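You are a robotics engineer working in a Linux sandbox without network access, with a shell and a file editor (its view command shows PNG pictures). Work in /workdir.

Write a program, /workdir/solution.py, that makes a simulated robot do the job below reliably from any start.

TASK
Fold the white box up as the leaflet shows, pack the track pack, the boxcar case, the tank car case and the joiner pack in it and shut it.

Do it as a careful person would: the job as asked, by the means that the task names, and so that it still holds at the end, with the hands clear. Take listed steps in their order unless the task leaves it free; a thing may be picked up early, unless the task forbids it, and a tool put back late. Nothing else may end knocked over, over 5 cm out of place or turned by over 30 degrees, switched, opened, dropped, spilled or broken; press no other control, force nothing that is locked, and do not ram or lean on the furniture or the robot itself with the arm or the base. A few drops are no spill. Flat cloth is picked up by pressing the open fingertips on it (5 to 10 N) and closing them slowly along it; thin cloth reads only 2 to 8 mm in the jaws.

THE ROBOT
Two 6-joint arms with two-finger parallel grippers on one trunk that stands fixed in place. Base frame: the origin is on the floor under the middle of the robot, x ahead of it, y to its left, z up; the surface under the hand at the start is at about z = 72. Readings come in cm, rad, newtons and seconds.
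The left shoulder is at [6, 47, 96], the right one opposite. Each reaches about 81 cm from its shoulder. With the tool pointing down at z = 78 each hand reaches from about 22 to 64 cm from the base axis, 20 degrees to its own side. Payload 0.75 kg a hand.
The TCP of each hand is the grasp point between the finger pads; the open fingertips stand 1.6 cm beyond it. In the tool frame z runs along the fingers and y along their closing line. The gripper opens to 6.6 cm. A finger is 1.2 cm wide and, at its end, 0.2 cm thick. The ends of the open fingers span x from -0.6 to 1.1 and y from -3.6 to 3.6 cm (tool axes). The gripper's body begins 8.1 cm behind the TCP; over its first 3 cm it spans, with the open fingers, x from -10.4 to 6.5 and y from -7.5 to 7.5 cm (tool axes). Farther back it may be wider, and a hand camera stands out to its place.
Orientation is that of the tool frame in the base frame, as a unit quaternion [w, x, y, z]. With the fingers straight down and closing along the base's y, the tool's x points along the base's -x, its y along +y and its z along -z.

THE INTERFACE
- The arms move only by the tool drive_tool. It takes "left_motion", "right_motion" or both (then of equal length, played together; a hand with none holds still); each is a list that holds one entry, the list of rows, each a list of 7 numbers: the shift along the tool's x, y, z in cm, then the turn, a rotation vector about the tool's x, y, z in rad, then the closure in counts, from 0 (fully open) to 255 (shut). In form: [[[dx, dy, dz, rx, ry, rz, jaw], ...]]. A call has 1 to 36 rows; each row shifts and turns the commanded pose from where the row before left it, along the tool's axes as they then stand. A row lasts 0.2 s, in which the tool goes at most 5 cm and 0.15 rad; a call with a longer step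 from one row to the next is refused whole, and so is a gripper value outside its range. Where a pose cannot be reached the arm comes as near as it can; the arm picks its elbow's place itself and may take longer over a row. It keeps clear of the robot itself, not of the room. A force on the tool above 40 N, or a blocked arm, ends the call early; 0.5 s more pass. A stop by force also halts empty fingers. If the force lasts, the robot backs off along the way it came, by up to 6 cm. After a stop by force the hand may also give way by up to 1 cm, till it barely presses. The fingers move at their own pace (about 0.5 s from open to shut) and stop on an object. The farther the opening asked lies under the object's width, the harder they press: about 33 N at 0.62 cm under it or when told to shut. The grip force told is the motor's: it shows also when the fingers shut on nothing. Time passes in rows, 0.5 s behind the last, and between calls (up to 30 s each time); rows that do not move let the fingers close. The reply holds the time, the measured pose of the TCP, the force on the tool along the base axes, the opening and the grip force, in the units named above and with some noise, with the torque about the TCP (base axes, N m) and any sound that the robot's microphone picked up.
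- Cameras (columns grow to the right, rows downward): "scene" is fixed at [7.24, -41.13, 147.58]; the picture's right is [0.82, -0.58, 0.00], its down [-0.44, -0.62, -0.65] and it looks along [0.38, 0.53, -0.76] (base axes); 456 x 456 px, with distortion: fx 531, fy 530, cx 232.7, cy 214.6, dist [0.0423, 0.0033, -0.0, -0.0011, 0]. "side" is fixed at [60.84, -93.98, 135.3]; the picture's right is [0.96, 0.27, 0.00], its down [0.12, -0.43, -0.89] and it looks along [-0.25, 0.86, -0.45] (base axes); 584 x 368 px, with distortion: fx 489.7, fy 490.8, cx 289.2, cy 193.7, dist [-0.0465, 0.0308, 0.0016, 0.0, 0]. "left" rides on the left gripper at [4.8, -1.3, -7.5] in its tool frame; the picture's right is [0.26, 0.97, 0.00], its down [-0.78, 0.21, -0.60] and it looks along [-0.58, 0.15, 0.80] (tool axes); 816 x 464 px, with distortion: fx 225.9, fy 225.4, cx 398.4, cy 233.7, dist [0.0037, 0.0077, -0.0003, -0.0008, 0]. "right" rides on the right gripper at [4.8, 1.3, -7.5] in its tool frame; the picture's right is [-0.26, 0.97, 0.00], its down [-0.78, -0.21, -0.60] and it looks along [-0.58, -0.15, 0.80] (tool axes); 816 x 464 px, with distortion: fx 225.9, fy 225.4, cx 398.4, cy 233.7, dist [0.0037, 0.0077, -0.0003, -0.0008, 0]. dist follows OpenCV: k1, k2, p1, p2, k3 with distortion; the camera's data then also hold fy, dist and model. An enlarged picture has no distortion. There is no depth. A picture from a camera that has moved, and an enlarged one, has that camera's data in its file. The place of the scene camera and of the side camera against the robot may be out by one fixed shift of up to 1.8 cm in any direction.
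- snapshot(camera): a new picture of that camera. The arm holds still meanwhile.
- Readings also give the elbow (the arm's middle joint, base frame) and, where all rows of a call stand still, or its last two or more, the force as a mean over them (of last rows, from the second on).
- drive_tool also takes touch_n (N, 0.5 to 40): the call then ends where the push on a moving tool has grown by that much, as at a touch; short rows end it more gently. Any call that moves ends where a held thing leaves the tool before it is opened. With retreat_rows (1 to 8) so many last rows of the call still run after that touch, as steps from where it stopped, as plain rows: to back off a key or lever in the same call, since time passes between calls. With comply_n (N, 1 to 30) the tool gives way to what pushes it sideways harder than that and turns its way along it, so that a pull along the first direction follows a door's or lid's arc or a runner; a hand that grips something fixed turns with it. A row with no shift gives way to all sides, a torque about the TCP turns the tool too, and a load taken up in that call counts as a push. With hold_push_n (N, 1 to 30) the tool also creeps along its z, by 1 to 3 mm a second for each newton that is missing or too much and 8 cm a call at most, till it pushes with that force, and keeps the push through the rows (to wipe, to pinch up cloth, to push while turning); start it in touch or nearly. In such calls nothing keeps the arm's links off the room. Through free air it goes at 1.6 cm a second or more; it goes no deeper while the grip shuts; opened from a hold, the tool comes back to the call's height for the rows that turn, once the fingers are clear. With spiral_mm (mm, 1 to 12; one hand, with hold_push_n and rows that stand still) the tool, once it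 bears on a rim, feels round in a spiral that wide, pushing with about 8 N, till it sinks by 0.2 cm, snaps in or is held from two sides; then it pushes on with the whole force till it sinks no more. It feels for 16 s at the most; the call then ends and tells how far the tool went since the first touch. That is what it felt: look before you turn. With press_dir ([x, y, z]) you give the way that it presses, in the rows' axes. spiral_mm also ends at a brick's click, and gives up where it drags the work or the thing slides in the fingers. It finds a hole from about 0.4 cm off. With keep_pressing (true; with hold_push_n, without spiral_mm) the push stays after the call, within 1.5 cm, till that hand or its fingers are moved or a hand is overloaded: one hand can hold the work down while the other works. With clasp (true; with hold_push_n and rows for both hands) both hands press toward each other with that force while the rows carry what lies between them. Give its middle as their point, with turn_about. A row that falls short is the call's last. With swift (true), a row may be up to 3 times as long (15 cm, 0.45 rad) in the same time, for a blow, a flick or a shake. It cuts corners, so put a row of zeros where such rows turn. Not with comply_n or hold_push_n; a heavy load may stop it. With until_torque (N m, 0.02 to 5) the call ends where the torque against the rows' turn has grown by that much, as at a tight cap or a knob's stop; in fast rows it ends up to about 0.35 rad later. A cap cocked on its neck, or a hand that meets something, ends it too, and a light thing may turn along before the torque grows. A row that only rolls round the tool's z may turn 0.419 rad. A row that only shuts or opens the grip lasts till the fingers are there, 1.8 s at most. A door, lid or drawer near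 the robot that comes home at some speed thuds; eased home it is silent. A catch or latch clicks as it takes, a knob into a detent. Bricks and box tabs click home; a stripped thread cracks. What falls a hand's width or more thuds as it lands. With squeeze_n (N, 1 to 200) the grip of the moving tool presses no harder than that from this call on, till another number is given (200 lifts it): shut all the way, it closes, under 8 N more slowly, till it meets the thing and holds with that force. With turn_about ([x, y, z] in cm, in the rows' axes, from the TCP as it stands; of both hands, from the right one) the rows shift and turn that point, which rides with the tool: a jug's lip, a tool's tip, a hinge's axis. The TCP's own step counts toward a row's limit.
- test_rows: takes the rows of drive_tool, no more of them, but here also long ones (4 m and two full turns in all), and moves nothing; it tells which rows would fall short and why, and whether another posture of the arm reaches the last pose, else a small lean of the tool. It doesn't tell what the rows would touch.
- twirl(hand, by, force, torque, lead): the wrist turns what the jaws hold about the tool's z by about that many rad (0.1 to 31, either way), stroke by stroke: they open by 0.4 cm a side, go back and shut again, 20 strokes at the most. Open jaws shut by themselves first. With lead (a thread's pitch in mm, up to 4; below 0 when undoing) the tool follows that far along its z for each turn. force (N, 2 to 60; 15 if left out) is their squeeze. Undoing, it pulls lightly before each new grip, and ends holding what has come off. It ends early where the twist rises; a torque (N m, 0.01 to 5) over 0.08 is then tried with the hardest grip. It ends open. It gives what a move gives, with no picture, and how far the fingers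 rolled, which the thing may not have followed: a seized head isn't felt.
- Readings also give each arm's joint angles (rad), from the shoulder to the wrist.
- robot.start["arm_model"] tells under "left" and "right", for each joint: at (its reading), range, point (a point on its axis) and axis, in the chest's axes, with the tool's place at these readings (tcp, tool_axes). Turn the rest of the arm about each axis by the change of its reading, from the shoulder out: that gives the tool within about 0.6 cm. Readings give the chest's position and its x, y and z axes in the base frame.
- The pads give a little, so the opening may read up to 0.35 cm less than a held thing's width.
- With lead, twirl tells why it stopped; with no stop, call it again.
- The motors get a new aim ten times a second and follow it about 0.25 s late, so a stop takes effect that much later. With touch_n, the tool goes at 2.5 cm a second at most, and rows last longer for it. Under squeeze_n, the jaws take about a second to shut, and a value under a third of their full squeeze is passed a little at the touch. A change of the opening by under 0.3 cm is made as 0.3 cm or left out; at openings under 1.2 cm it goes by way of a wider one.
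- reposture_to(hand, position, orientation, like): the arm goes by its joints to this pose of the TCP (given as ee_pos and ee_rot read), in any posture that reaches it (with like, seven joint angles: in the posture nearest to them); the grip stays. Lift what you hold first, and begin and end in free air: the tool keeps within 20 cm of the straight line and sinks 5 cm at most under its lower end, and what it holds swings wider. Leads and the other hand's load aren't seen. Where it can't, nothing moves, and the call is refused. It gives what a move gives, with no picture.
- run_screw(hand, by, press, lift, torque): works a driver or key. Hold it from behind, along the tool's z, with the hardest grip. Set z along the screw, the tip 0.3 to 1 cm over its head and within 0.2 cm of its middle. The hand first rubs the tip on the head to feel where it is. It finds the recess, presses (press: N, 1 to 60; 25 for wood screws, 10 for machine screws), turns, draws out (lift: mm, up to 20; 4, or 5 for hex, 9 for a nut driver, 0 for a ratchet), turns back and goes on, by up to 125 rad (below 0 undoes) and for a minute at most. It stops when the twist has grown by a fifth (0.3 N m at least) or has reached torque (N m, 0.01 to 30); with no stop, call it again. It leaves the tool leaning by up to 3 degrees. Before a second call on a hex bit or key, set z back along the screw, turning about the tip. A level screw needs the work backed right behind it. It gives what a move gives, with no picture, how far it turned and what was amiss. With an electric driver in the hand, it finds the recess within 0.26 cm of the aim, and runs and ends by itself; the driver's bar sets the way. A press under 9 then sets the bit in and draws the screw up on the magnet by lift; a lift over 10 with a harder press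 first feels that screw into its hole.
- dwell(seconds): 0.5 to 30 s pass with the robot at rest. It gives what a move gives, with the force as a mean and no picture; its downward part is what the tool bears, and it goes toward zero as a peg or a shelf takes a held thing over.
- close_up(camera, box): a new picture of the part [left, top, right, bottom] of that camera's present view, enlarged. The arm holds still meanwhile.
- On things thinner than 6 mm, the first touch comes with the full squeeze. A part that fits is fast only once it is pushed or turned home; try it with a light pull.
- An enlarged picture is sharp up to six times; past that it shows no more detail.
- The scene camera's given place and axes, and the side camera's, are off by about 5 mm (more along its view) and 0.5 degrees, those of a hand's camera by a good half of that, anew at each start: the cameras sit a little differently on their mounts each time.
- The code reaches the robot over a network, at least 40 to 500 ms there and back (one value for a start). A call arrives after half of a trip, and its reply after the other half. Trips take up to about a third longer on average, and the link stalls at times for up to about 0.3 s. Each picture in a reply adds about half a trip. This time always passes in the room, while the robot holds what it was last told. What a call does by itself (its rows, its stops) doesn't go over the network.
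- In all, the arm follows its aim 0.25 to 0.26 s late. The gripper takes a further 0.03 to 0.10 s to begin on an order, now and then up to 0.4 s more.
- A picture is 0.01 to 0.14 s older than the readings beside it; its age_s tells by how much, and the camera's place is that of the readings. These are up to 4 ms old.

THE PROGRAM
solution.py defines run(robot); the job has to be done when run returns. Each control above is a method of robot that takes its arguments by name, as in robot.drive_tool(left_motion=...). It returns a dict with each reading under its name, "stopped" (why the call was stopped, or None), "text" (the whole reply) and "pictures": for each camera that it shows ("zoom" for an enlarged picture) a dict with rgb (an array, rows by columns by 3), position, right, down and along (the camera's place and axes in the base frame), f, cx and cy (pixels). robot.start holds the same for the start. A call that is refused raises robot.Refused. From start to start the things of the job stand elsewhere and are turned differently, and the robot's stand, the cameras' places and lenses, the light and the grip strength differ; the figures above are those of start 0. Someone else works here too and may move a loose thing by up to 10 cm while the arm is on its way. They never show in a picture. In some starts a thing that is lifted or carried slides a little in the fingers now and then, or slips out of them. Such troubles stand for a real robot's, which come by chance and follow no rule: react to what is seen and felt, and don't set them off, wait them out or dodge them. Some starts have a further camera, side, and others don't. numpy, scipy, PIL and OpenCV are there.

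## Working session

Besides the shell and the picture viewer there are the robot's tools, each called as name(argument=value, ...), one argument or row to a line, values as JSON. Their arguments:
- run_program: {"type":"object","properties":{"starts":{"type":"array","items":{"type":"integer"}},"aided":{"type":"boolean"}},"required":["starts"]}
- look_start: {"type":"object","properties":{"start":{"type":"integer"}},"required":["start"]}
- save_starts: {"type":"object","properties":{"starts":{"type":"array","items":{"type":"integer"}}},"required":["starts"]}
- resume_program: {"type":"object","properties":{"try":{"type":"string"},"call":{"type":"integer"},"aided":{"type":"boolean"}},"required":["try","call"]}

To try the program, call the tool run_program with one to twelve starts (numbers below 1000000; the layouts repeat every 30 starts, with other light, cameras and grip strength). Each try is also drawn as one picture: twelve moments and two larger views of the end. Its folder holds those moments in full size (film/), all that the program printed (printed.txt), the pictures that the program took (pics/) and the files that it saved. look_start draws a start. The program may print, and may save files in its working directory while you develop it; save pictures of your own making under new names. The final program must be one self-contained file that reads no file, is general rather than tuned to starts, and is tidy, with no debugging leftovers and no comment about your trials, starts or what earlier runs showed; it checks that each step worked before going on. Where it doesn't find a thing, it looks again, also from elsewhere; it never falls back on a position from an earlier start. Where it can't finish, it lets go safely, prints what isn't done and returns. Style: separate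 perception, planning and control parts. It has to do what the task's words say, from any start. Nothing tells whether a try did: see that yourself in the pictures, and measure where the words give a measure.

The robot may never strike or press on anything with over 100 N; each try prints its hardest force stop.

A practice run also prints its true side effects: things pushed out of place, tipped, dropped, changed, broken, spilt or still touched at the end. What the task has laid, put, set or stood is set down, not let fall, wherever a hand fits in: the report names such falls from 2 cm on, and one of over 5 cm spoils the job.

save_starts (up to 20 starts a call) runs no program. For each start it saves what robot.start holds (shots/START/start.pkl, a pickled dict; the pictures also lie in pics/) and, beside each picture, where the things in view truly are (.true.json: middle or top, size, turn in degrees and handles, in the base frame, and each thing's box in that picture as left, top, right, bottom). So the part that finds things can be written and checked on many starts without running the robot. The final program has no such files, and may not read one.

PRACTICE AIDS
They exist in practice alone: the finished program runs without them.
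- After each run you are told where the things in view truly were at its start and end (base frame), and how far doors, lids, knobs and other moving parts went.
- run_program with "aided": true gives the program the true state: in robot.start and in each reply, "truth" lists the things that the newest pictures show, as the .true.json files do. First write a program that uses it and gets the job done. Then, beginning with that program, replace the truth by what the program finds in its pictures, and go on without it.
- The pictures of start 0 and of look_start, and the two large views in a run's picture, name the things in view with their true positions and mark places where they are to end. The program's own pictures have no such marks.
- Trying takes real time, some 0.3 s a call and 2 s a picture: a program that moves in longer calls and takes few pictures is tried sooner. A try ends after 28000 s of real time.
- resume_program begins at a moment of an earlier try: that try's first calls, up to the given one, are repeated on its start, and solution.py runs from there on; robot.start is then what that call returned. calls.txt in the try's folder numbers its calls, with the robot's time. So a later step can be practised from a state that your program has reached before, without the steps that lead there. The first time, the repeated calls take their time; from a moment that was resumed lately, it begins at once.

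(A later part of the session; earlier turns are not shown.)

```bash
cd /workdir && sed -n 381,726p dev/f/c_planning.py
```

```text
    return dict(zip(names, spots)), np.array(gaps)[:, best].min()


class Room:
    """What stands around the work: the table's edge, the wall, the leaflet, the board, the packs and the robot's deck."""

    def __init__(self, edge, wall, leaflet):
        self.edge, self.wall, self.leaflet, self.slabs = edge, wall, Box(*leaflet), {}

    def packed(self):
        return {name: slab for name, slab in self.slabs.items() if slab.base == FLOOR}

    def unpacked(self):
        return [name for name in PACKS if name not in self.packed()]

    def gaps(self, points, ignore=()):
        """Roughly how far each point is from the nearest of these things, but for the packs in the box."""
        x, y, z = np.moveaxis(points, -1, 0)
        a, b, _ = np.moveaxis(self.leaflet.local(points), -1, 0)
        deck = np.maximum(x - 18, z - 11.7)
        gaps = [np.where((z < 5.8) & (x > 9), np.maximum(deck, 1), deck), self.wall - y,
                np.maximum(np.maximum(0.45 * z - 0.9 * a, np.abs(b) - 21), z - 26.5)]
        gaps += [np.maximum(slab.outside(points), 2 * (z - slab.top))
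                 for name, slab in self.slabs.items() if name not in ignore and slab.base != FLOOR]
        return np.min(gaps, 0)

    def ease(self, arm, p, R, w, ignore=()):
        """How much room an arm has in each of a stack of poses: cm, or tenths of a rad at its joints. And the joints."""
        q = arm.kin.inverse(p, R)
        ease = np.minimum(np.minimum(10 * arm.kin.margin(q), 1.3 * arm.kin.slack(q)), EASY)
        fine = ease > -0.5
        points = p[fine][:, None] + hand_points(w) @ np.swapaxes(R[fine], 1, 2)
        footing = np.where(points[..., 2] < 0.5, points[..., 0] - self.edge, EASY)
        ease[fine] = np.minimum(ease[fine], np.minimum(self.gaps(points, ignore), footing).min(1, initial=EASY))
        return ease, q

    def rate(self, way, places, paths, ignore=()):
        """How well a way would do with the frame of its paths at each of these places."""
        ratings = np.full(len(places), EASY if way.cost < EASY else -1)
        spins = Rotation.from_euler('z', places[:, 2:], degrees=True).as_matrix()
        for arm, goals in paths:
            last = np.full((len(places), 6), np.nan)
            for goal in goals:
                live = np.flatnonzero(ratings > -0.5)
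                p = spins[live] @ goal['p'] + places[live] * [1, 1, 0]
                ease, q = self.ease(arm, p, spins[live] @ goal['R'], goal['w'], ignore)
                ratings[live] = np.minimum(ratings[live], np.where((np.abs(q - last[live]) > 2.3).any(1), -1, ease))
                last[live] = q
        return np.minimum(np.where(ratings > 0, ratings * (1 - way.cost / EASY), ratings - way.cost), way.limit)

    def fitness(self, way, box, places=None):
        """How well a way would do with the box at each of these places, or where it is."""
        ratings = self.rate(way, box.place[None] if places is None else places, way.poses(box.moved((0, 0, 0))))
        return ratings[0] if places is None else ratings

    def holding(self, box):
        """This room with the open box among the things that stand in it."""
        room = copy.copy(self)
        room.slabs = {**self.slabs, 'box': Slab((18.6, 17.2, 5.3), place=box.place),
                      'lid': Slab((18, 18, 17), place=box.at(0, 19) + box['yaw'] * Z)}
        return room

    def access(self, way, moves=np.zeros((1, 3))):
        """How well a way can get at its pack, after each of these shifts and turns of it."""
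        middle = way.pack.place * [1, 1, 0]
        goals = [{**goal, 'p': goal['p'] - middle} for goal in way.reaches()]
        ignore = self.slabs if way.pack.base == FLOOR else ['board', way.name]
        return self.rate(way, middle + moves, [(way.arm, goals)], ignore)

    def finger_room(self, way, box):
        """How far the open fingers keep from the walls and from the other packs, as they take a pack in the box."""
        goal = way.take()
        points = goal['p'] + hand_points(goal['w']) @ goal['R'].T
        points = points[points[:, 2] < 5.3]
        gaps = [pack.outside(points[points[:, 2] < pack.top]).min()
                for name, pack in self.packed().items() if name != way.name]
        return min([leeway(box.local(points)[:, :2], 0).min() + 0.6, *gaps])

    def relaying(self, grasps, stows):
        """How well a pack can be laid elsewhere for one of the stows to take it, by which grasp, and the pack there."""
        name, pack = grasps[0].name, grasps[0].pack
        places = grid(np.arange(22, 64, 1.5), np.arange(-24, 26, 1.5), [0])
        places = around(pack.place[2] * Z, (0, 0, 180), (1, 1, 22.5))[:, None] + places
        places = places.reshape(-1, 3)
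        rims = placed(pack.rim()[::3], places) * [1, 1, 0]
        beside = self.slabs['board'].outside(rims)
        on_board = beside.max(1) < -0.8
        on_table = (beside.min(1) > 1.5) & (rims[..., 0].min(1) > self.edge + 2)
        fine = np.flatnonzero((on_board | on_table) & (self.gaps(rims, [name, 'board']).min(1) > 2))
        moves = places[fine] - pack.place
        gains = np.max([self.access(stow, moves) for stow in stows], 0).clip(max=1.5)
        gains -= np.linalg.norm(moves[:, :2], axis=1) / 40
        fine, gains = fine[gains > 0], gains[gains > 0]
        if not len(fine):
            return 0.0, None, None
        merit = np.minimum(gains, [self.access(grasp.level(), places[fine] - pack.place) for grasp in grasps])
        way, best = np.unravel_index((merit + 0.1 * gains).argmax(), merit.shape)
        return merit[way, best], grasps[way], pack.at(places[fine[best]], BOARD.top * on_board[fine[best]])

    def push(self, ways, direction, point):
        """Of the ways to push the board, an easy one in about this direction and near to this point."""
        ways = [way for way in ways if way.inward @ unit(direction) > 0.5]
        merits = [min(1, self.rate(way, np.zeros((1, 3)), [(way.arm, way.reaches())], self.slabs)[0])
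                  * (way.inward @ direction) / np.linalg.norm(way.pose()['p'] - point + 4 * Z) for way in ways]
        if max(merits) < 0:
            raise Trouble('no hand can reach the board')
        return ways[np.argmax(merits)]

    def ample(self, needs, box):
        """Whether there is a place for the box that meets the needs with ease."""
        places = PLACES[self.space(box, PLACES) > 0.8]
        for ways in needs:
            places = places[self.best(ways, box, places) > 1.1] if len(places) else places
        return len(places) > 0

    def best(self, ways, box, places=None):
        return np.max([self.fitness(way, box, places) for way in ways], 0)

    def choose(self, ways, box):
        ratings = [self.fitness(way, box) for way in ways]
        if max(ratings, default=-1) < 0:
            raise Trouble('no hand can reach the work')
        return ways[np.argmax(ratings)]

    def space(self, box, places):
        """How much room the box itself has at each place."""
        points = border(box.moved((0, 0, 0)))[::3]
        gaps = piecewise(lambda some: self.gaps(placed(points, some)).min(1), places)
        return np.minimum(gaps, places[:, 0] - self.edge - 4)

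    def standing(self, needs, box):
        """How well the needs (each a list of ways to choose from) are met with the box where it is."""
        return min(self.space(box, box.place[None])[0] + 1, *(self.best(ways, box) for ways in needs))

    def prospects(self, box, needs, movers, places):
        """Those of the places that meet the needs, and how well, counting the move to each of them."""
        if isinstance(movers[0], Drag):
            places = np.unique(places * [1, 1, 0] + box['yaw'] * Z, axis=0)
        ratings = self.space(box, places) + 1
        for ways in needs:
            ratings = np.minimum(ratings, self.best(ways, box, places))
            places, ratings = places[ratings > 0], ratings[ratings > 0]
            if not len(places):
                return places, ratings
        reaches = [np.minimum(self.fitness(way, box), self.fitness(way, box, places)) for way in movers]
        cramp = max(0, 1.5 - self.space(box, box.place[None])[0])
        spaces = [self.space(box, places + (box.place - places) * t) + cramp * t + 0.4 * (t > 0)
                  for t in (0, 0.25, 0.5, 0.75)]
        return places, np.min([ratings, 2 * np.max(reaches, 0), *spaces], 0)

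    def site(self, box, needs, movers, wishes=(), near=None, staying=0.4):
        """Where the box should be to meet the needs, and if it can the wishes too."""
        places, ratings = self.prospects(box, needs, movers, PLACES)
        if len(places) and ratings.max() < 1.5:
            finer = [around(place, (1, 1.5, 2.5), (0.5, 0.5, 2.5)) for place in places[np.argsort(-ratings)[:6]]]
            places, ratings = self.prospects(box, needs, movers, np.concatenate([places, *finer]))
        places, ratings = np.r_[[box.place], places], np.r_[self.standing(needs, box), ratings]
        if ratings.max() <= 0:
            raise Trouble('there is no room for the next step')
        distances = np.linalg.norm((places - (box.place if near is None else near)) * [1, 1, 0.3], axis=1)
        merit = np.minimum(ratings, 2) - distances / 40
        merit[0] += staying * min(1, 1.5 * ratings[0])
        for wish in filter(None, wishes):
            merit += 0.4 * (ratings > 1.2) * (self.best(wish, box, places) > FAIR)
        return places[np.argmax(np.where(ratings > 0, merit, -np.inf))]


def overhead(hands, box, gap):
    """Whether each of a stack of hands (as points) keeps `gap` above whatever of the box is near it."""
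    tall = border(box)[::3]
    tall = tall[tall[:, 2] > hands[..., 2].min() - gap]
    near = np.linalg.norm(hands[..., None, :2] - tall[:, :2], axis=-1) < 7
    return ~(near & (hands[..., None, 2] < tall[:, 2] + gap)).any((1, 2))


def route(room, box, arm, goal, other, load=()):
    """Goals that lead a hand up, across by its joints and down to the goal, clear of the room, box and other hand."""
    w, middle = goal.get('w', arm.w), np.array([35, 28 if arm.name == 'left' else -24])
    shape = np.array([*hand_points(max(w, arm.w)), *load])

    def above(p, R, height, inward):
        for extra in (0, 2, 4, 7, 11):
            point = np.r_[p[:2] + inward * (middle - p[:2]), max(p[2], height)] + extra * unit(arm.kin.shoulder - p)
            q = arm.kin.inverse(point, R)
            if arm.kin.margin(q) > -0.02:
                return [dict(q=q, w=w)]
        return []

    def clearance(stops):
        path = [a['q'] + (b['q'] - a['q']) * t for a, b in zip(stops, stops[1:]) for t in np.linspace(0, 1, 9)]
        hands = np.array([p + shape @ R.T for p, R in map(arm.kin.forward, path)])
        gap = min(room.gaps(hands).min(), hands[..., 2].min() - 3, apart(hands, other).min(), 1.5)
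        return gap - 2 * (not overhead(hands, box, 1.5).all())

    ends, options = ((arm.p, arm.R), (goal['p'], goal['R'])), []
    for height, inward in (7, 0), (10, 0), (15, 0), (12, 0.4), (22, 0), (22, 0.4), (22, 0.8), (29, 0.4), (29, 0.8):
        stops = above(*ends[0], height, 0) + above(*ends[1], height, 0)
        if len(stops) == 2:
            stops[1:1] = [stop for end in ends if inward for stop in above(*end, height, inward)]
            options.append((clearance(stops) - 0.01 * len(options), stops))
            if options[-1][0] > 1.2:
                break
    if not options:
        raise Trouble(f'the {arm.name} hand finds no way to {np.round(goal["p"])}')
    first, *rest = max(options, key=lambda option: option[0])[1]
    return [dict(p=arm.kin.forward(first['q'])[0], F=0 * Z), *rest, goal]


class Lookouts:
    """Poses from which an arm can look at the table."""

    def __init__(self, arm, room):
        p = grid(np.arange(24, 63, 6.0), np.arange(-34, 56, 6.0), (9.5, 16, 23, 30))
        bearings = Rotation.from_euler('z', np.arctan2(*(p - arm.kin.shoulder).T[1::-1])[:, None]).as_matrix()
        stances = [turn(Z, swing) @ turn(Y, -tilt) @ DOWN @ turn(Z, spin) for spin in range(-150, 151, 50)
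                   for tilt, swing in ((0, 0), (25, 0), (25, 55), (25, -55), (45, 0), (45, 35), (45, -35))]
        p, R = np.tile(p, (len(stances), 1)), np.concatenate([bearings @ stance for stance in stances])
        ease, q = room.ease(arm, p, R, OPEN)
        hands = p[:, None] + hand_points(OPEN) @ np.swapaxes(R, 1, 2)
        fine = (ease > 2) & (hands[..., 2].min(1) > 7.5) & (np.abs(q[:, 3]) < 1.3)
        self.arm, self.p, self.R, self.q, self.hands = arm, p[fine], R[fine], q[fine], hands[fine]

    def sights(self, points, sample):
        """From each pose: the lines of sight to these points, and which of them a view like `sample` would show."""
        position, axes = self.arm.eye.seat
        lines = (points - (self.p + self.R @ position)[:, None]).astype(np.float32)
        pixels = sample.project(lines @ (self.R @ axes).astype(np.float32), (np.float32(0), np.eye(3, dtype=np.float32)))
        inner = np.pad(~sample.fingers[12:-12, 12:-12], 12)
        return lines, sample.pick(inner, pixels)

    def seconds(self, q):
        change = np.abs(self.q - q)
        return np.maximum(3 * change[:, :3].sum(1), change[:, 3:].sum(1))

    def pick(self, merit, box, taken):
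        """The best pose that keeps off the box and off the other hand."""
        for k in np.argsort(-merit)[:600]:
            if overhead(self.hands[k:k + 1], box, 2.5)[0] and apart(self.hands[k:k + 1], taken)[0] > 8:
                return k
        raise Trouble(f'the {self.arm.name} hand has nowhere to look from')

    def goals(self, picks):
        return [dict(p=self.p[k], R=self.R[k], w=OPEN) for k in picks]

    def varied(self, box, sample, count):
        """Views of the flat blank in postures as unlike as can be."""
        _, seen = self.sights(placed(flat_outline()[0][::3], box.place[None])[0], sample)
        counts = seen.sum(1) * (self.p[:, 2] < 25)
        fine = np.flatnonzero(counts >= min(24, np.percentile(counts, 92)))
        q = self.q[fine] * [2, 2, 2, 1, 1, 0.6]
        picks = [np.linalg.norm(q - q.mean(0), axis=1).argmin()]
        while len(picks) < count:
            picks.append(np.linalg.norm(q[:, None] - q[picks], axis=2).min(1).argmax())
        rest, order = list(fine[picks]), []
        while rest:
            order.append(rest.pop(self.seconds(self.q[order[-1]] if order else self.arm.q)[rest].argmin()))
        return self.goals(order)

    def telling(self, box, names, sample, taken, earlier):
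        """Two more overviews that tell most about the box's place and the named creases, for the way that they take."""
        use = np.flatnonzero((RIM | family(['wall top', 'lid'])) & ~buried(box))[::4]
        points, R = border(box)[use], frames(box)[0][BORDER_PANEL[use]]
        outs = np.einsum('nij,nj->ni', R, BORDER_OUT[use])
        nudges = {'x': 0.1, 'y': 0.1, 'yaw': 0.5, **dict.fromkeys(names, 1.5)}
        motions = np.array([border(box.but({key: box[key] + size}))[use] - points for key, size in nudges.items()], np.float32)
        lines, seen = self.sights(points, sample)
        ranges, planes = np.linalg.norm(lines, axis=2), np.cross(lines, np.cross(outs, R[..., 2]).astype(np.float32))
        level = (np.abs(R[:, 2, 2]) > 0.6) & ((lines * R[..., 2]).sum(2) * np.sign(R[:, 2, 2]) < -0.4 * ranges)
        seen &= (ranges > 17) & (level | RIM[use] & ((lines * outs).sum(2) < -0.45 * ranges))
        gains = seen / np.hypot(ranges / 300, 0.1) / (np.linalg.norm(planes, axis=2) + 0.3 * ranges)
        J = np.einsum('cni,kni->ckn', planes * gains[..., None], motions)
        facts, known, picks = J @ np.swapaxes(J, 1, 2), np.eye(len(nudges)), []
        overview = 6 * (seen * np.minimum(1, 35 / ranges)).mean(1)
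        for _ in range(2):
            merit = overview + np.linalg.slogdet(known + facts)[1] * 3 / len(nudges)
            merit -= 0.3 * self.seconds(self.q[picks[-1]] if picks else self.arm.q)
            for p in [*earlier, *self.p[picks]]:
                merit[np.linalg.norm(self.p - p, axis=1) < 10] = -np.inf
            picks.append(self.pick(merit, box, taken))
            known = known + facts[picks[-1]]
        return self.goals(picks)

    def over(self, points, box, sample, taken, count):
        """Steep views of as many of these points as can be had, from places apart."""
        lines, seen = self.sights(points, sample)
        ranges, picks = np.linalg.norm(lines, axis=2), []
        worth = seen * (-lines[..., 2] / ranges) * np.minimum(1, 28 / ranges)
        need = np.ones(len(points))
        for _ in range(count):
            merit = worth @ need / len(points) - 0.015 * self.seconds(self.q[picks[-1]] if picks else self.arm.q)
            for k in picks:
                merit[np.linalg.norm(self.p - self.p[k], axis=1) < 10] = -np.inf
            picks.append(self.pick(merit, box, taken))
            need = need * (1 - 0.6 * worth[picks[-1]])
        return self.goals(picks)


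class Repertoire:
    """All the ways to choose from, step by step."""

    def __init__(self, left, right):
        self.left, self.right, self.arms = left, right, (left, right)

    def movers(self, box):
        sides = [side for side, name in ((1, 'right side'), (-1, 'left side')) if box[name] > 70]
        if not sides:
            return Drag.all(arm=self.arms, spin=(0, 90, 180, 270))
        if box['back wall'] + box['lid'] > 70:
            return Pinch.all(arm=self.arms, side=sides, v=[-4], lean=(25, 40), flip=(1, -1))
        return Pinch.all(arm=self.arms, side=sides, v=(-4, 4), lean=(0, -25, 25), flip=(1, -1))

    def straddles(self, name):
        span = 5 if name == 'lid flap' else 3
        return Straddle.all(arm=self.arms, name=[name], along=(0, -span, span), flip=(1, -1))

    def twists(self, side, end):
        pins = Pin.all(arm=[self.right], side=[side], toward=(45, 70) if side > 0 else (60, 85, 110, 130), tilt=(20, 35, 48))
        return Twist.all(arm=[self.left], side=[side], end=[end], flip=(1, -1), pin=pins)

    def curls(self, first, pinches=None):
        pinches = pinches or Pinch.all(arm=[self.left], side=[1], v=(3, 5), lean=[0], flip=(1, -1))
        return Curl.all(arm=[self.right], first=[first], pinch=pinches, tilt=(22,) if first else (22, 30))

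    def scoops(self):
        return Scoop.all(left=[self.left], right=[self.right], tilt=(25, 35))

    def shuts(self):
        return Shut.all(left=[self.left], right=[self.right], tilt=(0, 12, 24))

    @staticmethod
    def pushes(arm, board, distance):
        return Push.all(arm=[arm], board=[board], distance=[distance], edge=(0, 90, 180, 270),
                        along=np.linspace(-1, 1, 9), tilt=(0, 10, 20), flip=(1, -1))

    def stows(self, name, pack, spot):
        return Stow.all(arm=self.arms, name=[name], pack=[pack], spot=[spot], spin={PLAN[name][2], 90}, flip=(1, -1),
                        half=(0, 180), lean=(0, 15, -15, 30, -30, 45, -45, 52, -52), roll=(0, 8, -8, 15, -15, 22, -22))

    def puts(self, name, pack, spot):
        return [way for way in self.stows(name, pack, spot) if not way.roll and way.fits()]

    def loading(self):
        """What is needed of the place where the box is packed and then shut."""
        return [self.shuts(), *(self.puts(name, pack, PLAN[name][:2])[::2] for name, pack in PACKS.items())]
```

```bash
cd /workdir && cat dev/f/d_control.py; cat dev/mk2.sh; cat dev/hy.py
```

```text
# ======================================================================================================================
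# Control
# ======================================================================================================================

FRICTION = np.array([4.5, 10, 7, 3, 3, 5]) * 1e-3
STIFFNESS = np.array([80.0, 270, 240, 30, 80, 20])
STILL = {}


class Arm:
    """Moves one hand through goals, making up for joint offsets, sag, friction and give.

    A goal is a dict with any of: p and R (pose) or q (joint angles), w (opening), F (force to exert).
    """

    def __init__(self, rig, name):
        self.rig, self.name = rig, name
        self.nominal = Kinematics(rig.reply['arm_model'][name], np.round(rig.reply['chest position']) - TABLE)
        self.eye = Eye(self.nominal, rig.reply['pictures'][name], *self.reading())
        self.w, self.adrift = OPEN, True
        self.sync()

    @property
    def kin(self):
        return self.eye.kin

    def reading(self):
        R = Rotation.from_quat(np.roll(self.rig.reply[self.name + '_ee_rot'], -1)).as_matrix()
        return np.array(self.rig.reply[self.name + '_ee_pos']) - TABLE + TIP * R[:, 2], R

    def joints(self):
        return self.nominal.inverse(*self.reading())

    def pose(self):
        return self.kin.forward(self.joints())

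    @property
    def width(self):
        return self.rig.reply[self.name + '_grip_width']

    def sync(self):
        """Takes the measured pose as the one aimed at, as the robot does after a stop."""
        self.q, self.command = self.joints(), self.reading()
        self.p, self.R = self.pose()
        self.F, self.lead, self.bias = np.zeros(3), np.zeros(6), np.zeros(6)

    def anchor(self):
        """Rises a little with an absolute command, from which the rows' steps count."""
        self.sync()
        q = self.solve(self.p + Z, self.R)
        tip, R = self.aim(q, self.F)
        self.rig.call('reposture_to', hand=self.name, position=(tip - TIP * R[:, 2] + TABLE).tolist(),
                      orientation=np.roll(Rotation.from_matrix(R).as_quat(), 1).tolist(),
                      like=list(self.rig.reply[self.name + '_joint angles']))
        self.q, self.p, self.command, self.adrift = q, self.p + Z, (tip, R), False

    def solve(self, p, R):
        q = self.kin.inverse(p, R)
        if self.kin.margin(q) < -0.03:
            raise Trouble(f'the {self.name} hand cannot reach {np.round(p, 1)}')
        return q

    def aim(self, q, force):
        """The pose to command so that the joints truly come to `q` while the fingertips exert `force`."""
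        p, R, points, axes = self.kin.chain(q)
        upper, fore, hand = unit(points[2] - points[1]), unit(points[3] - points[2]), R[:, 2]
        levers = np.array([0 * hand, 18 * upper + 6 * fore + 3 * hand, 11 * fore + hand, 7 * hand, 6 * hand, 0 * hand])
        sag = (np.cross(levers, -Z) * axes).sum(1) * 1e-3
        give = np.cross(axes, p - points) @ force / 100 / STIFFNESS
        return self.nominal.forward(q - sag + give + self.lead + self.bias)

    def row_count(self, goal, step, swing):
        if 'q' in goal:
            change = np.abs(goal['q'] - self.q)
            return max(change[:3].sum() * 60 / step, change[3:].sum() / swing / 1.5)
        return max(np.linalg.norm(goal.get('p', self.p) - self.p) / step,
                   np.linalg.norm(rotvec(self.R.T @ goal.get('R', self.R))) / swing,
                   np.linalg.norm(goal.get('F', self.F) - self.F) / 10)

    def aims(self, goal, count):
        """The commanded poses and openings that lead to a goal in `count` even steps."""
        p, R = self.kin.forward(goal['q']) if 'q' in goal else (goal.get('p', self.p), goal.get('R', self.R))
        w, force, twist = goal.get('w', self.w), goal.get('F', self.F), rotvec(self.R.T @ R)
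        start, aims = self.q, []
        for t in np.arange(1, count + 1) / count:
            if 'q' in goal:
                q = start + (goal['q'] - start) * t
            else:
                q = self.solve(self.p + (p - self.p) * t, self.R @ rotation(twist * t))
            if np.abs(q - self.q).max() > 1:
                raise Trouble(f'the {self.name} wrist would have to flip')
            self.lead, self.q = np.clip(self.lead + 3 * (q - self.q), -FRICTION, FRICTION), q
            aims.append((*self.aim(q, self.F + (force - self.F) * t), self.w + (w - self.w) * t))
        self.p, self.R, self.w, self.F = p, R, w, force
        return aims

    def encode(self, aims):
        rows = []
        for p, R, w in aims:
            (p0, R0), self.command = self.command, (p, R)
            shift = R0.T @ (p - TIP * R[:, 2] - p0 + TIP * R0[:, 2])
            rows.append(np.r_[shift, rotvec(R0.T @ R), np.clip(255 * (1 - w / OPEN), 0, 255)].tolist())
        return [rows]

    def go(self, *goals, **options):
        self.rig.play(*[{self: goal} for goal in goals], **options)

    def settle(self, rounds=2, tolerance=0.1):
        """Works off what the joints' friction has left of the way."""
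        for _ in range(rounds):
            if np.linalg.norm(self.pose()[0] - self.p) < tolerance:
                return
            error = self.q - self.joints()
            lead = np.sign(error) * FRICTION
            off = np.abs(error) > 1e-3 * np.array([1, 1, 1, 2, 2, 4])
            gain = np.where(np.abs(lead - self.lead) < 0.5 * FRICTION, 0.9, 0.4)
            self.bias, self.lead = self.bias + off * gain * error, np.where(off, lead, self.lead)
            self.go(STILL)

    def bear(self, low, high):
        """Changes the downward push, if it has to, so that it reads between `low` and `high`."""
        felt = self.rig.reply[self.name + '_force'][2]
        if not low <= felt <= high:
            self.go(dict(F=self.F + (felt - np.clip(felt, low + 2, high - 2)) * Z))

    def land(self, goal, push):
        """Comes down on something and presses on it."""
        self.go(lifted(goal, 1.4), STILL)
        self.settle()
        self.go(dict(goal, F=-push * Z), step=0.7)

    def let_go(self, distance, w=2.5):
        self.go(dict(w=w), STILL, dict(p=self.p - distance * self.R[:, 2], F=0 * Z), step=1.5)

    def travel(self, goals):
        self.bias = np.zeros(6)
        self.go(*goals, STILL, STILL, step=4, swing=0.13)

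    def hand(self):
        return self.p + hand_points(self.w) @ self.R.T

    def look(self):
        return View(self.rig.call('snapshot', camera=self.name)['pictures'][self.name], self.eye, self.width)


class Rig:
    """Both arms, and the line to the robot."""

    def __init__(self, robot):
        self.robot, self.reply = robot, robot.start
        self.left, self.right = self.arms = Arm(self, 'left'), Arm(self, 'right')
        self.clicks = 0

    def call(self, name, **arguments):
        try:
            reply = getattr(self.robot, name)(**arguments)
        except self.robot.Refused as refusal:
            raise Trouble(str(refusal)) from None
        if 't' in reply:
            self.reply = reply
            self.clicks += ''.join(re.findall('heard.*', reply['text'])).count('click')
        return reply

    def wait(self, seconds):
        self.call('dwell', seconds=seconds)

    def play(self, *stages, step=3.0, swing=0.1, **options):
        """Plays stages, each a dict of arm to goal, with at most `step` cm and `swing` rad a row."""
        aims = {arm: [] for arm in self.arms if any(arm in stage for stage in stages)}
        before = {arm: dict(vars(arm)) for arm in aims}
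        try:
            for stage in stages:
                count = max(1, *(int(np.ceil(arm.row_count(stage.get(arm, STILL), step, swing) - 1e-6)) for arm in aims))
                for arm in aims:
                    aims[arm] += arm.aims(stage.get(arm, STILL), count)
        except Trouble:
            for arm in aims:
                vars(arm).update(before[arm])
            raise
        self.send(aims, options)

    def send(self, aims, options):
        while any(aims.values()):
            aims = self.split(aims)
            reply = self.call('drive_tool', **{arm.name + '_motion': arm.encode(aims[arm][:36]) for arm in aims},
                              **options)
            done = 36
            if reply['stopped'] and 'left the tool' in reply['stopped']:
                done = min(int(re.search(r'row (\d+)', reply['stopped'])[1]), max(map(len, aims.values())) - 1)
                for arm in self.arms:
                    arm.command = arm.reading()
            elif reply['stopped'] or 'out of reach' in reply['text']:
                for arm in self.arms:
                    arm.sync()
                    arm.adrift = True
                raise Trouble(reply['stopped'] or 'a pose was out of reach')
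            aims = {arm: rest[done:] for arm, rest in aims.items()}

    @staticmethod
    def split(aims):
        """Cuts steps that are too long for one row."""
        rows, last = {arm: [] for arm in aims}, {arm: arm.command for arm in aims}
        for targets in zip(*aims.values()):
            moves = {arm: (p - last[arm][0], rotvec(last[arm][1].T @ R), w) for arm, (p, R, w) in zip(aims, targets)}
            count = 1 + int(max(max(np.linalg.norm(d) / 4.6, np.linalg.norm(r) / 0.145) for d, r, _ in moves.values()))
            for arm, (shift, twist, w) in moves.items():
                p, R = last[arm]
                rows[arm] += [(p + shift * t, R @ rotation(twist * t), w) for t in np.arange(1, count + 1) / count]
                last[arm] = rows[arm][-1][:2]
        return rows


#!/bin/bash
cd /workdir/dev; cat f/[a-z]_*.py "$@" > ../solution.py; cd ..; python3 -c "import runpy; runpy.run_path('solution.py')"


import traceback
AID=False; DIAG=open('diag.txt','w'); OBS=[]; APP=[]; STATES=[]; SPOTS=[]; FRESH=set()
_note=note
def note(r): _note(r); FRESH.update(SEEN)
def short(k): return k if k in PLACE else ''.join(w[0] for w in k.split())
_likeness=likeness
def likeness(box,view):
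    r=_likeness(box,view)
    if r<0.4: print('#%d likeness %.2f'%(len(LOG),r),file=DIAG,flush=True)
    return r
class Hybrid(Job):
    gauge=None
    def say(s,*a): print('#%d t%.0f'%(len(LOG),s.rig.reply['t']),*a,file=DIAG,flush=True)
    def state(s):
        r=s.room
        return copy.deepcopy(dict(n=len(LOG),box=s.box.state,gauge=s.gauge,doubts=s.doubts,clicks=s.rig.clicks,room=(r.edge,r.wall,r.leaflet.place,{k:(v.place,v.base) for k,v in r.slabs.items()}),
            arms={a.name:dict(mount=a.eye.mount,values=a.eye.values,grey=a.eye.grey,**{k:v for k,v in vars(a).items() if k not in('rig','nominal','eye')}) for a in s.arms}))
    def to_cal(s,x,y,yaw):
        t,c=s.gauge; return np.r_[Box(*c).at(*Box(*t).local(np.array([x,y,0.])))[:2],yaw+c[2]-t[2]]
    def truth(s,names=()):
        if not TRUTH: return None
        for name in names:
            if name not in FRESH:
                c=s.scene; d=true_box().on(name,*PANELS[name][1])+TABLE-c['position']; z=d@c['along']; H,W=c['rgb'].shape[:2]
                u=np.clip(c['cx']+c['f']*(d@c['right'])/z,30,W-30); v=np.clip(c['cy']+c['f']*(d@c['down'])/z,30,H-30)
                s.rig.call('close_up',camera='scene',box=[int(x) for x in(u-30,v-30,u+30,v+30)])
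        b=true_box(); return b.moved(s.to_cal(*b.place))
    def survey(s):
        s.scene=s.rig.robot.start['pictures']['scene']; super().survey(); r=s.room
        if TRUTH: s.gauge=true_box().place,s.box.place
        s.say('survey',s.box.place,s.gauge and s.gauge[0],'edge %.1f wall %.1f'%(r.edge,r.wall),r.leaflet.place,{k[:4]:v.place.round(1).tolist() for k,v in r.slabs.items()})
    def observe(s,arm):
        groups=s.doubts; names=[n for g in groups for n in g]; FRESH.clear(); n0=len(LOG); before=s.state(); err=None; t0=time.process_time()
        try: super().observe(arm)
        except Trouble as e: err=e
        n1=len(LOG); T=s.truth(names); OBS.append(dict(before,n1=n1,arm=arm.name,groups=groups,got=None if err else s.box.state,true=T and T.state,fresh=set(FRESH),tilt=T and TRUTH['white box']['tilt']))
        pics=sum(e['name']=='snapshot' for e in LOG[n0:n1])
        if T is None:
            s.say('obs',len(OBS)-1,arm.name[0],pics,'FAIL '+str(err) if err else '',' '.join('%s %.1f'%(short(k),s.box[k]) for k in[*PLACE,*names]))
            if err: raise err
            return
        d={k:s.box[k]-T[k] for k in[*PLACE,*names]}; bad=err or max(abs(d['x']),abs(d['y']),abs(d['yaw'])/4,*[abs(d[k])/14 for k in names])>0.5
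        drift={short(k):(round(T[k]),round(s.box[k])) for k in FRESH if k in PANELS and k not in names and abs(T[k]-s.box[k])>4}
        s.say('obs',len(OBS)-1,arm.name[0],pics,'cpu%.0f'%(time.process_time()-t0),'FAIL '+str(err) if err else 'BAD' if bad else '',' '.join('%s %.1f(%+.1f)'%(short(k),T[k],d[k]) for k in d),drift or '','tilt %s'%TRUTH['white box']['tilt'] if TRUTH['white box']['tilt'] else '')
        if err: raise err
    def approach(s,arm,goal):
        FRESH.clear(); before=s.state(); k=len(OBS)
        try: super().approach(arm,goal)
        finally:
            n1=[i for i in range(before['n'],len(LOG)) if LOG[i]['name']=='snapshot']; T=s.truth()
            if len(OBS)>k: s.say('app looked again')
            if n1: APP.append(dict(before,n1=n1[0]+1,true=T and T.state))
    def spot(s,name,views,near=None):
        ok=super().spot(name,views,near); t=TRUTH.get(name.replace('board','packing board')); got=s.room.slabs.get(name); d=''
        if s.gauge and t and got:
            d=got.place-s.to_cal(*t['centre'][:2],t['yaw']); d[2]=(d[2]+90)%180-90; d='err %s z %s tilt %s'%(d.round(1),t['foot_top_z'],t['tilt'])
        if s.views:
            SPOTS.append(dict(s.state(),name=name,count=len(views),near=near,true=t))
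            s.say('spot',name[:5],'' if ok else 'UNSEEN',len(views),*(['%.2f'%got.clearness,got.base,'TIPPED' if got.size[2]>3 else '',s.box.local(got.place*[1,1,0])[:2].round(1) if got.base==FLOOR else got.place.round(1)] if got else []),d)
        return ok
    def look_afresh(s): s.say('afresh'); super().look_afresh()
    def shift(s,place): s.say('shift',s.box.place,place); super().shift(place)
    def lift_edge(s,way):
        r=super().lift_edge(way); s.say('lift',short(way.name),way.arm.name[0],way.along,way.flip,r); return r
    def latch(s,way,box): super().latch(way,box); s.say('latch',s.rig.clicks)
    def carry(s,way,end): s.say('carry' if end.base==FLOOR else 'RELAY',way.name,way.arm.name,way.lean,way.roll,'%.1f'%way.limit,*(('%.1f'%s.room.fitness(way,s.box),way.spot) if end.base==FLOOR else (end.place,end.base))); super().carry(way,end)
    def abut(s,way): s.say('abut',way.arm.name,way.edge,way.along,way.tilt,way.flip,way.pose()['p']); super().abut(way)
    def tuck_in(s,way,box): s.say('tuck tilt',way.tilt,'%.1f'%s.room.fitness(way,box)); super().tuck_in(way,box)
    def achieve(s,name,step):
        def g():
            if s.room: STATES.append(dict(s.state(),step=name))
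            TAG[0]=name; s.say('==',name,s.attempt or '')
            try: step()
            except (Trouble,ValueError) as e: s.say('TROUBLE',repr(e),[x.name+':%d'%x.lineno for x in traceback.extract_tb(e.__traceback__)[1:] if x.name not in('g','play','send','go')]); raise
        return super().achieve(name,g)
def run(robot):
    note(robot.start); job=Hybrid(robot)
    try:
        undone=job.work(); print('undone',undone); job.say('END',undone)
    except Exception: traceback.print_exc(limit=-3,file=DIAG); DIAG.flush(); print('CRASH')
    finally: save(robot,obs=OBS,app=APP,states=STATES,spots=SPOTS)
```

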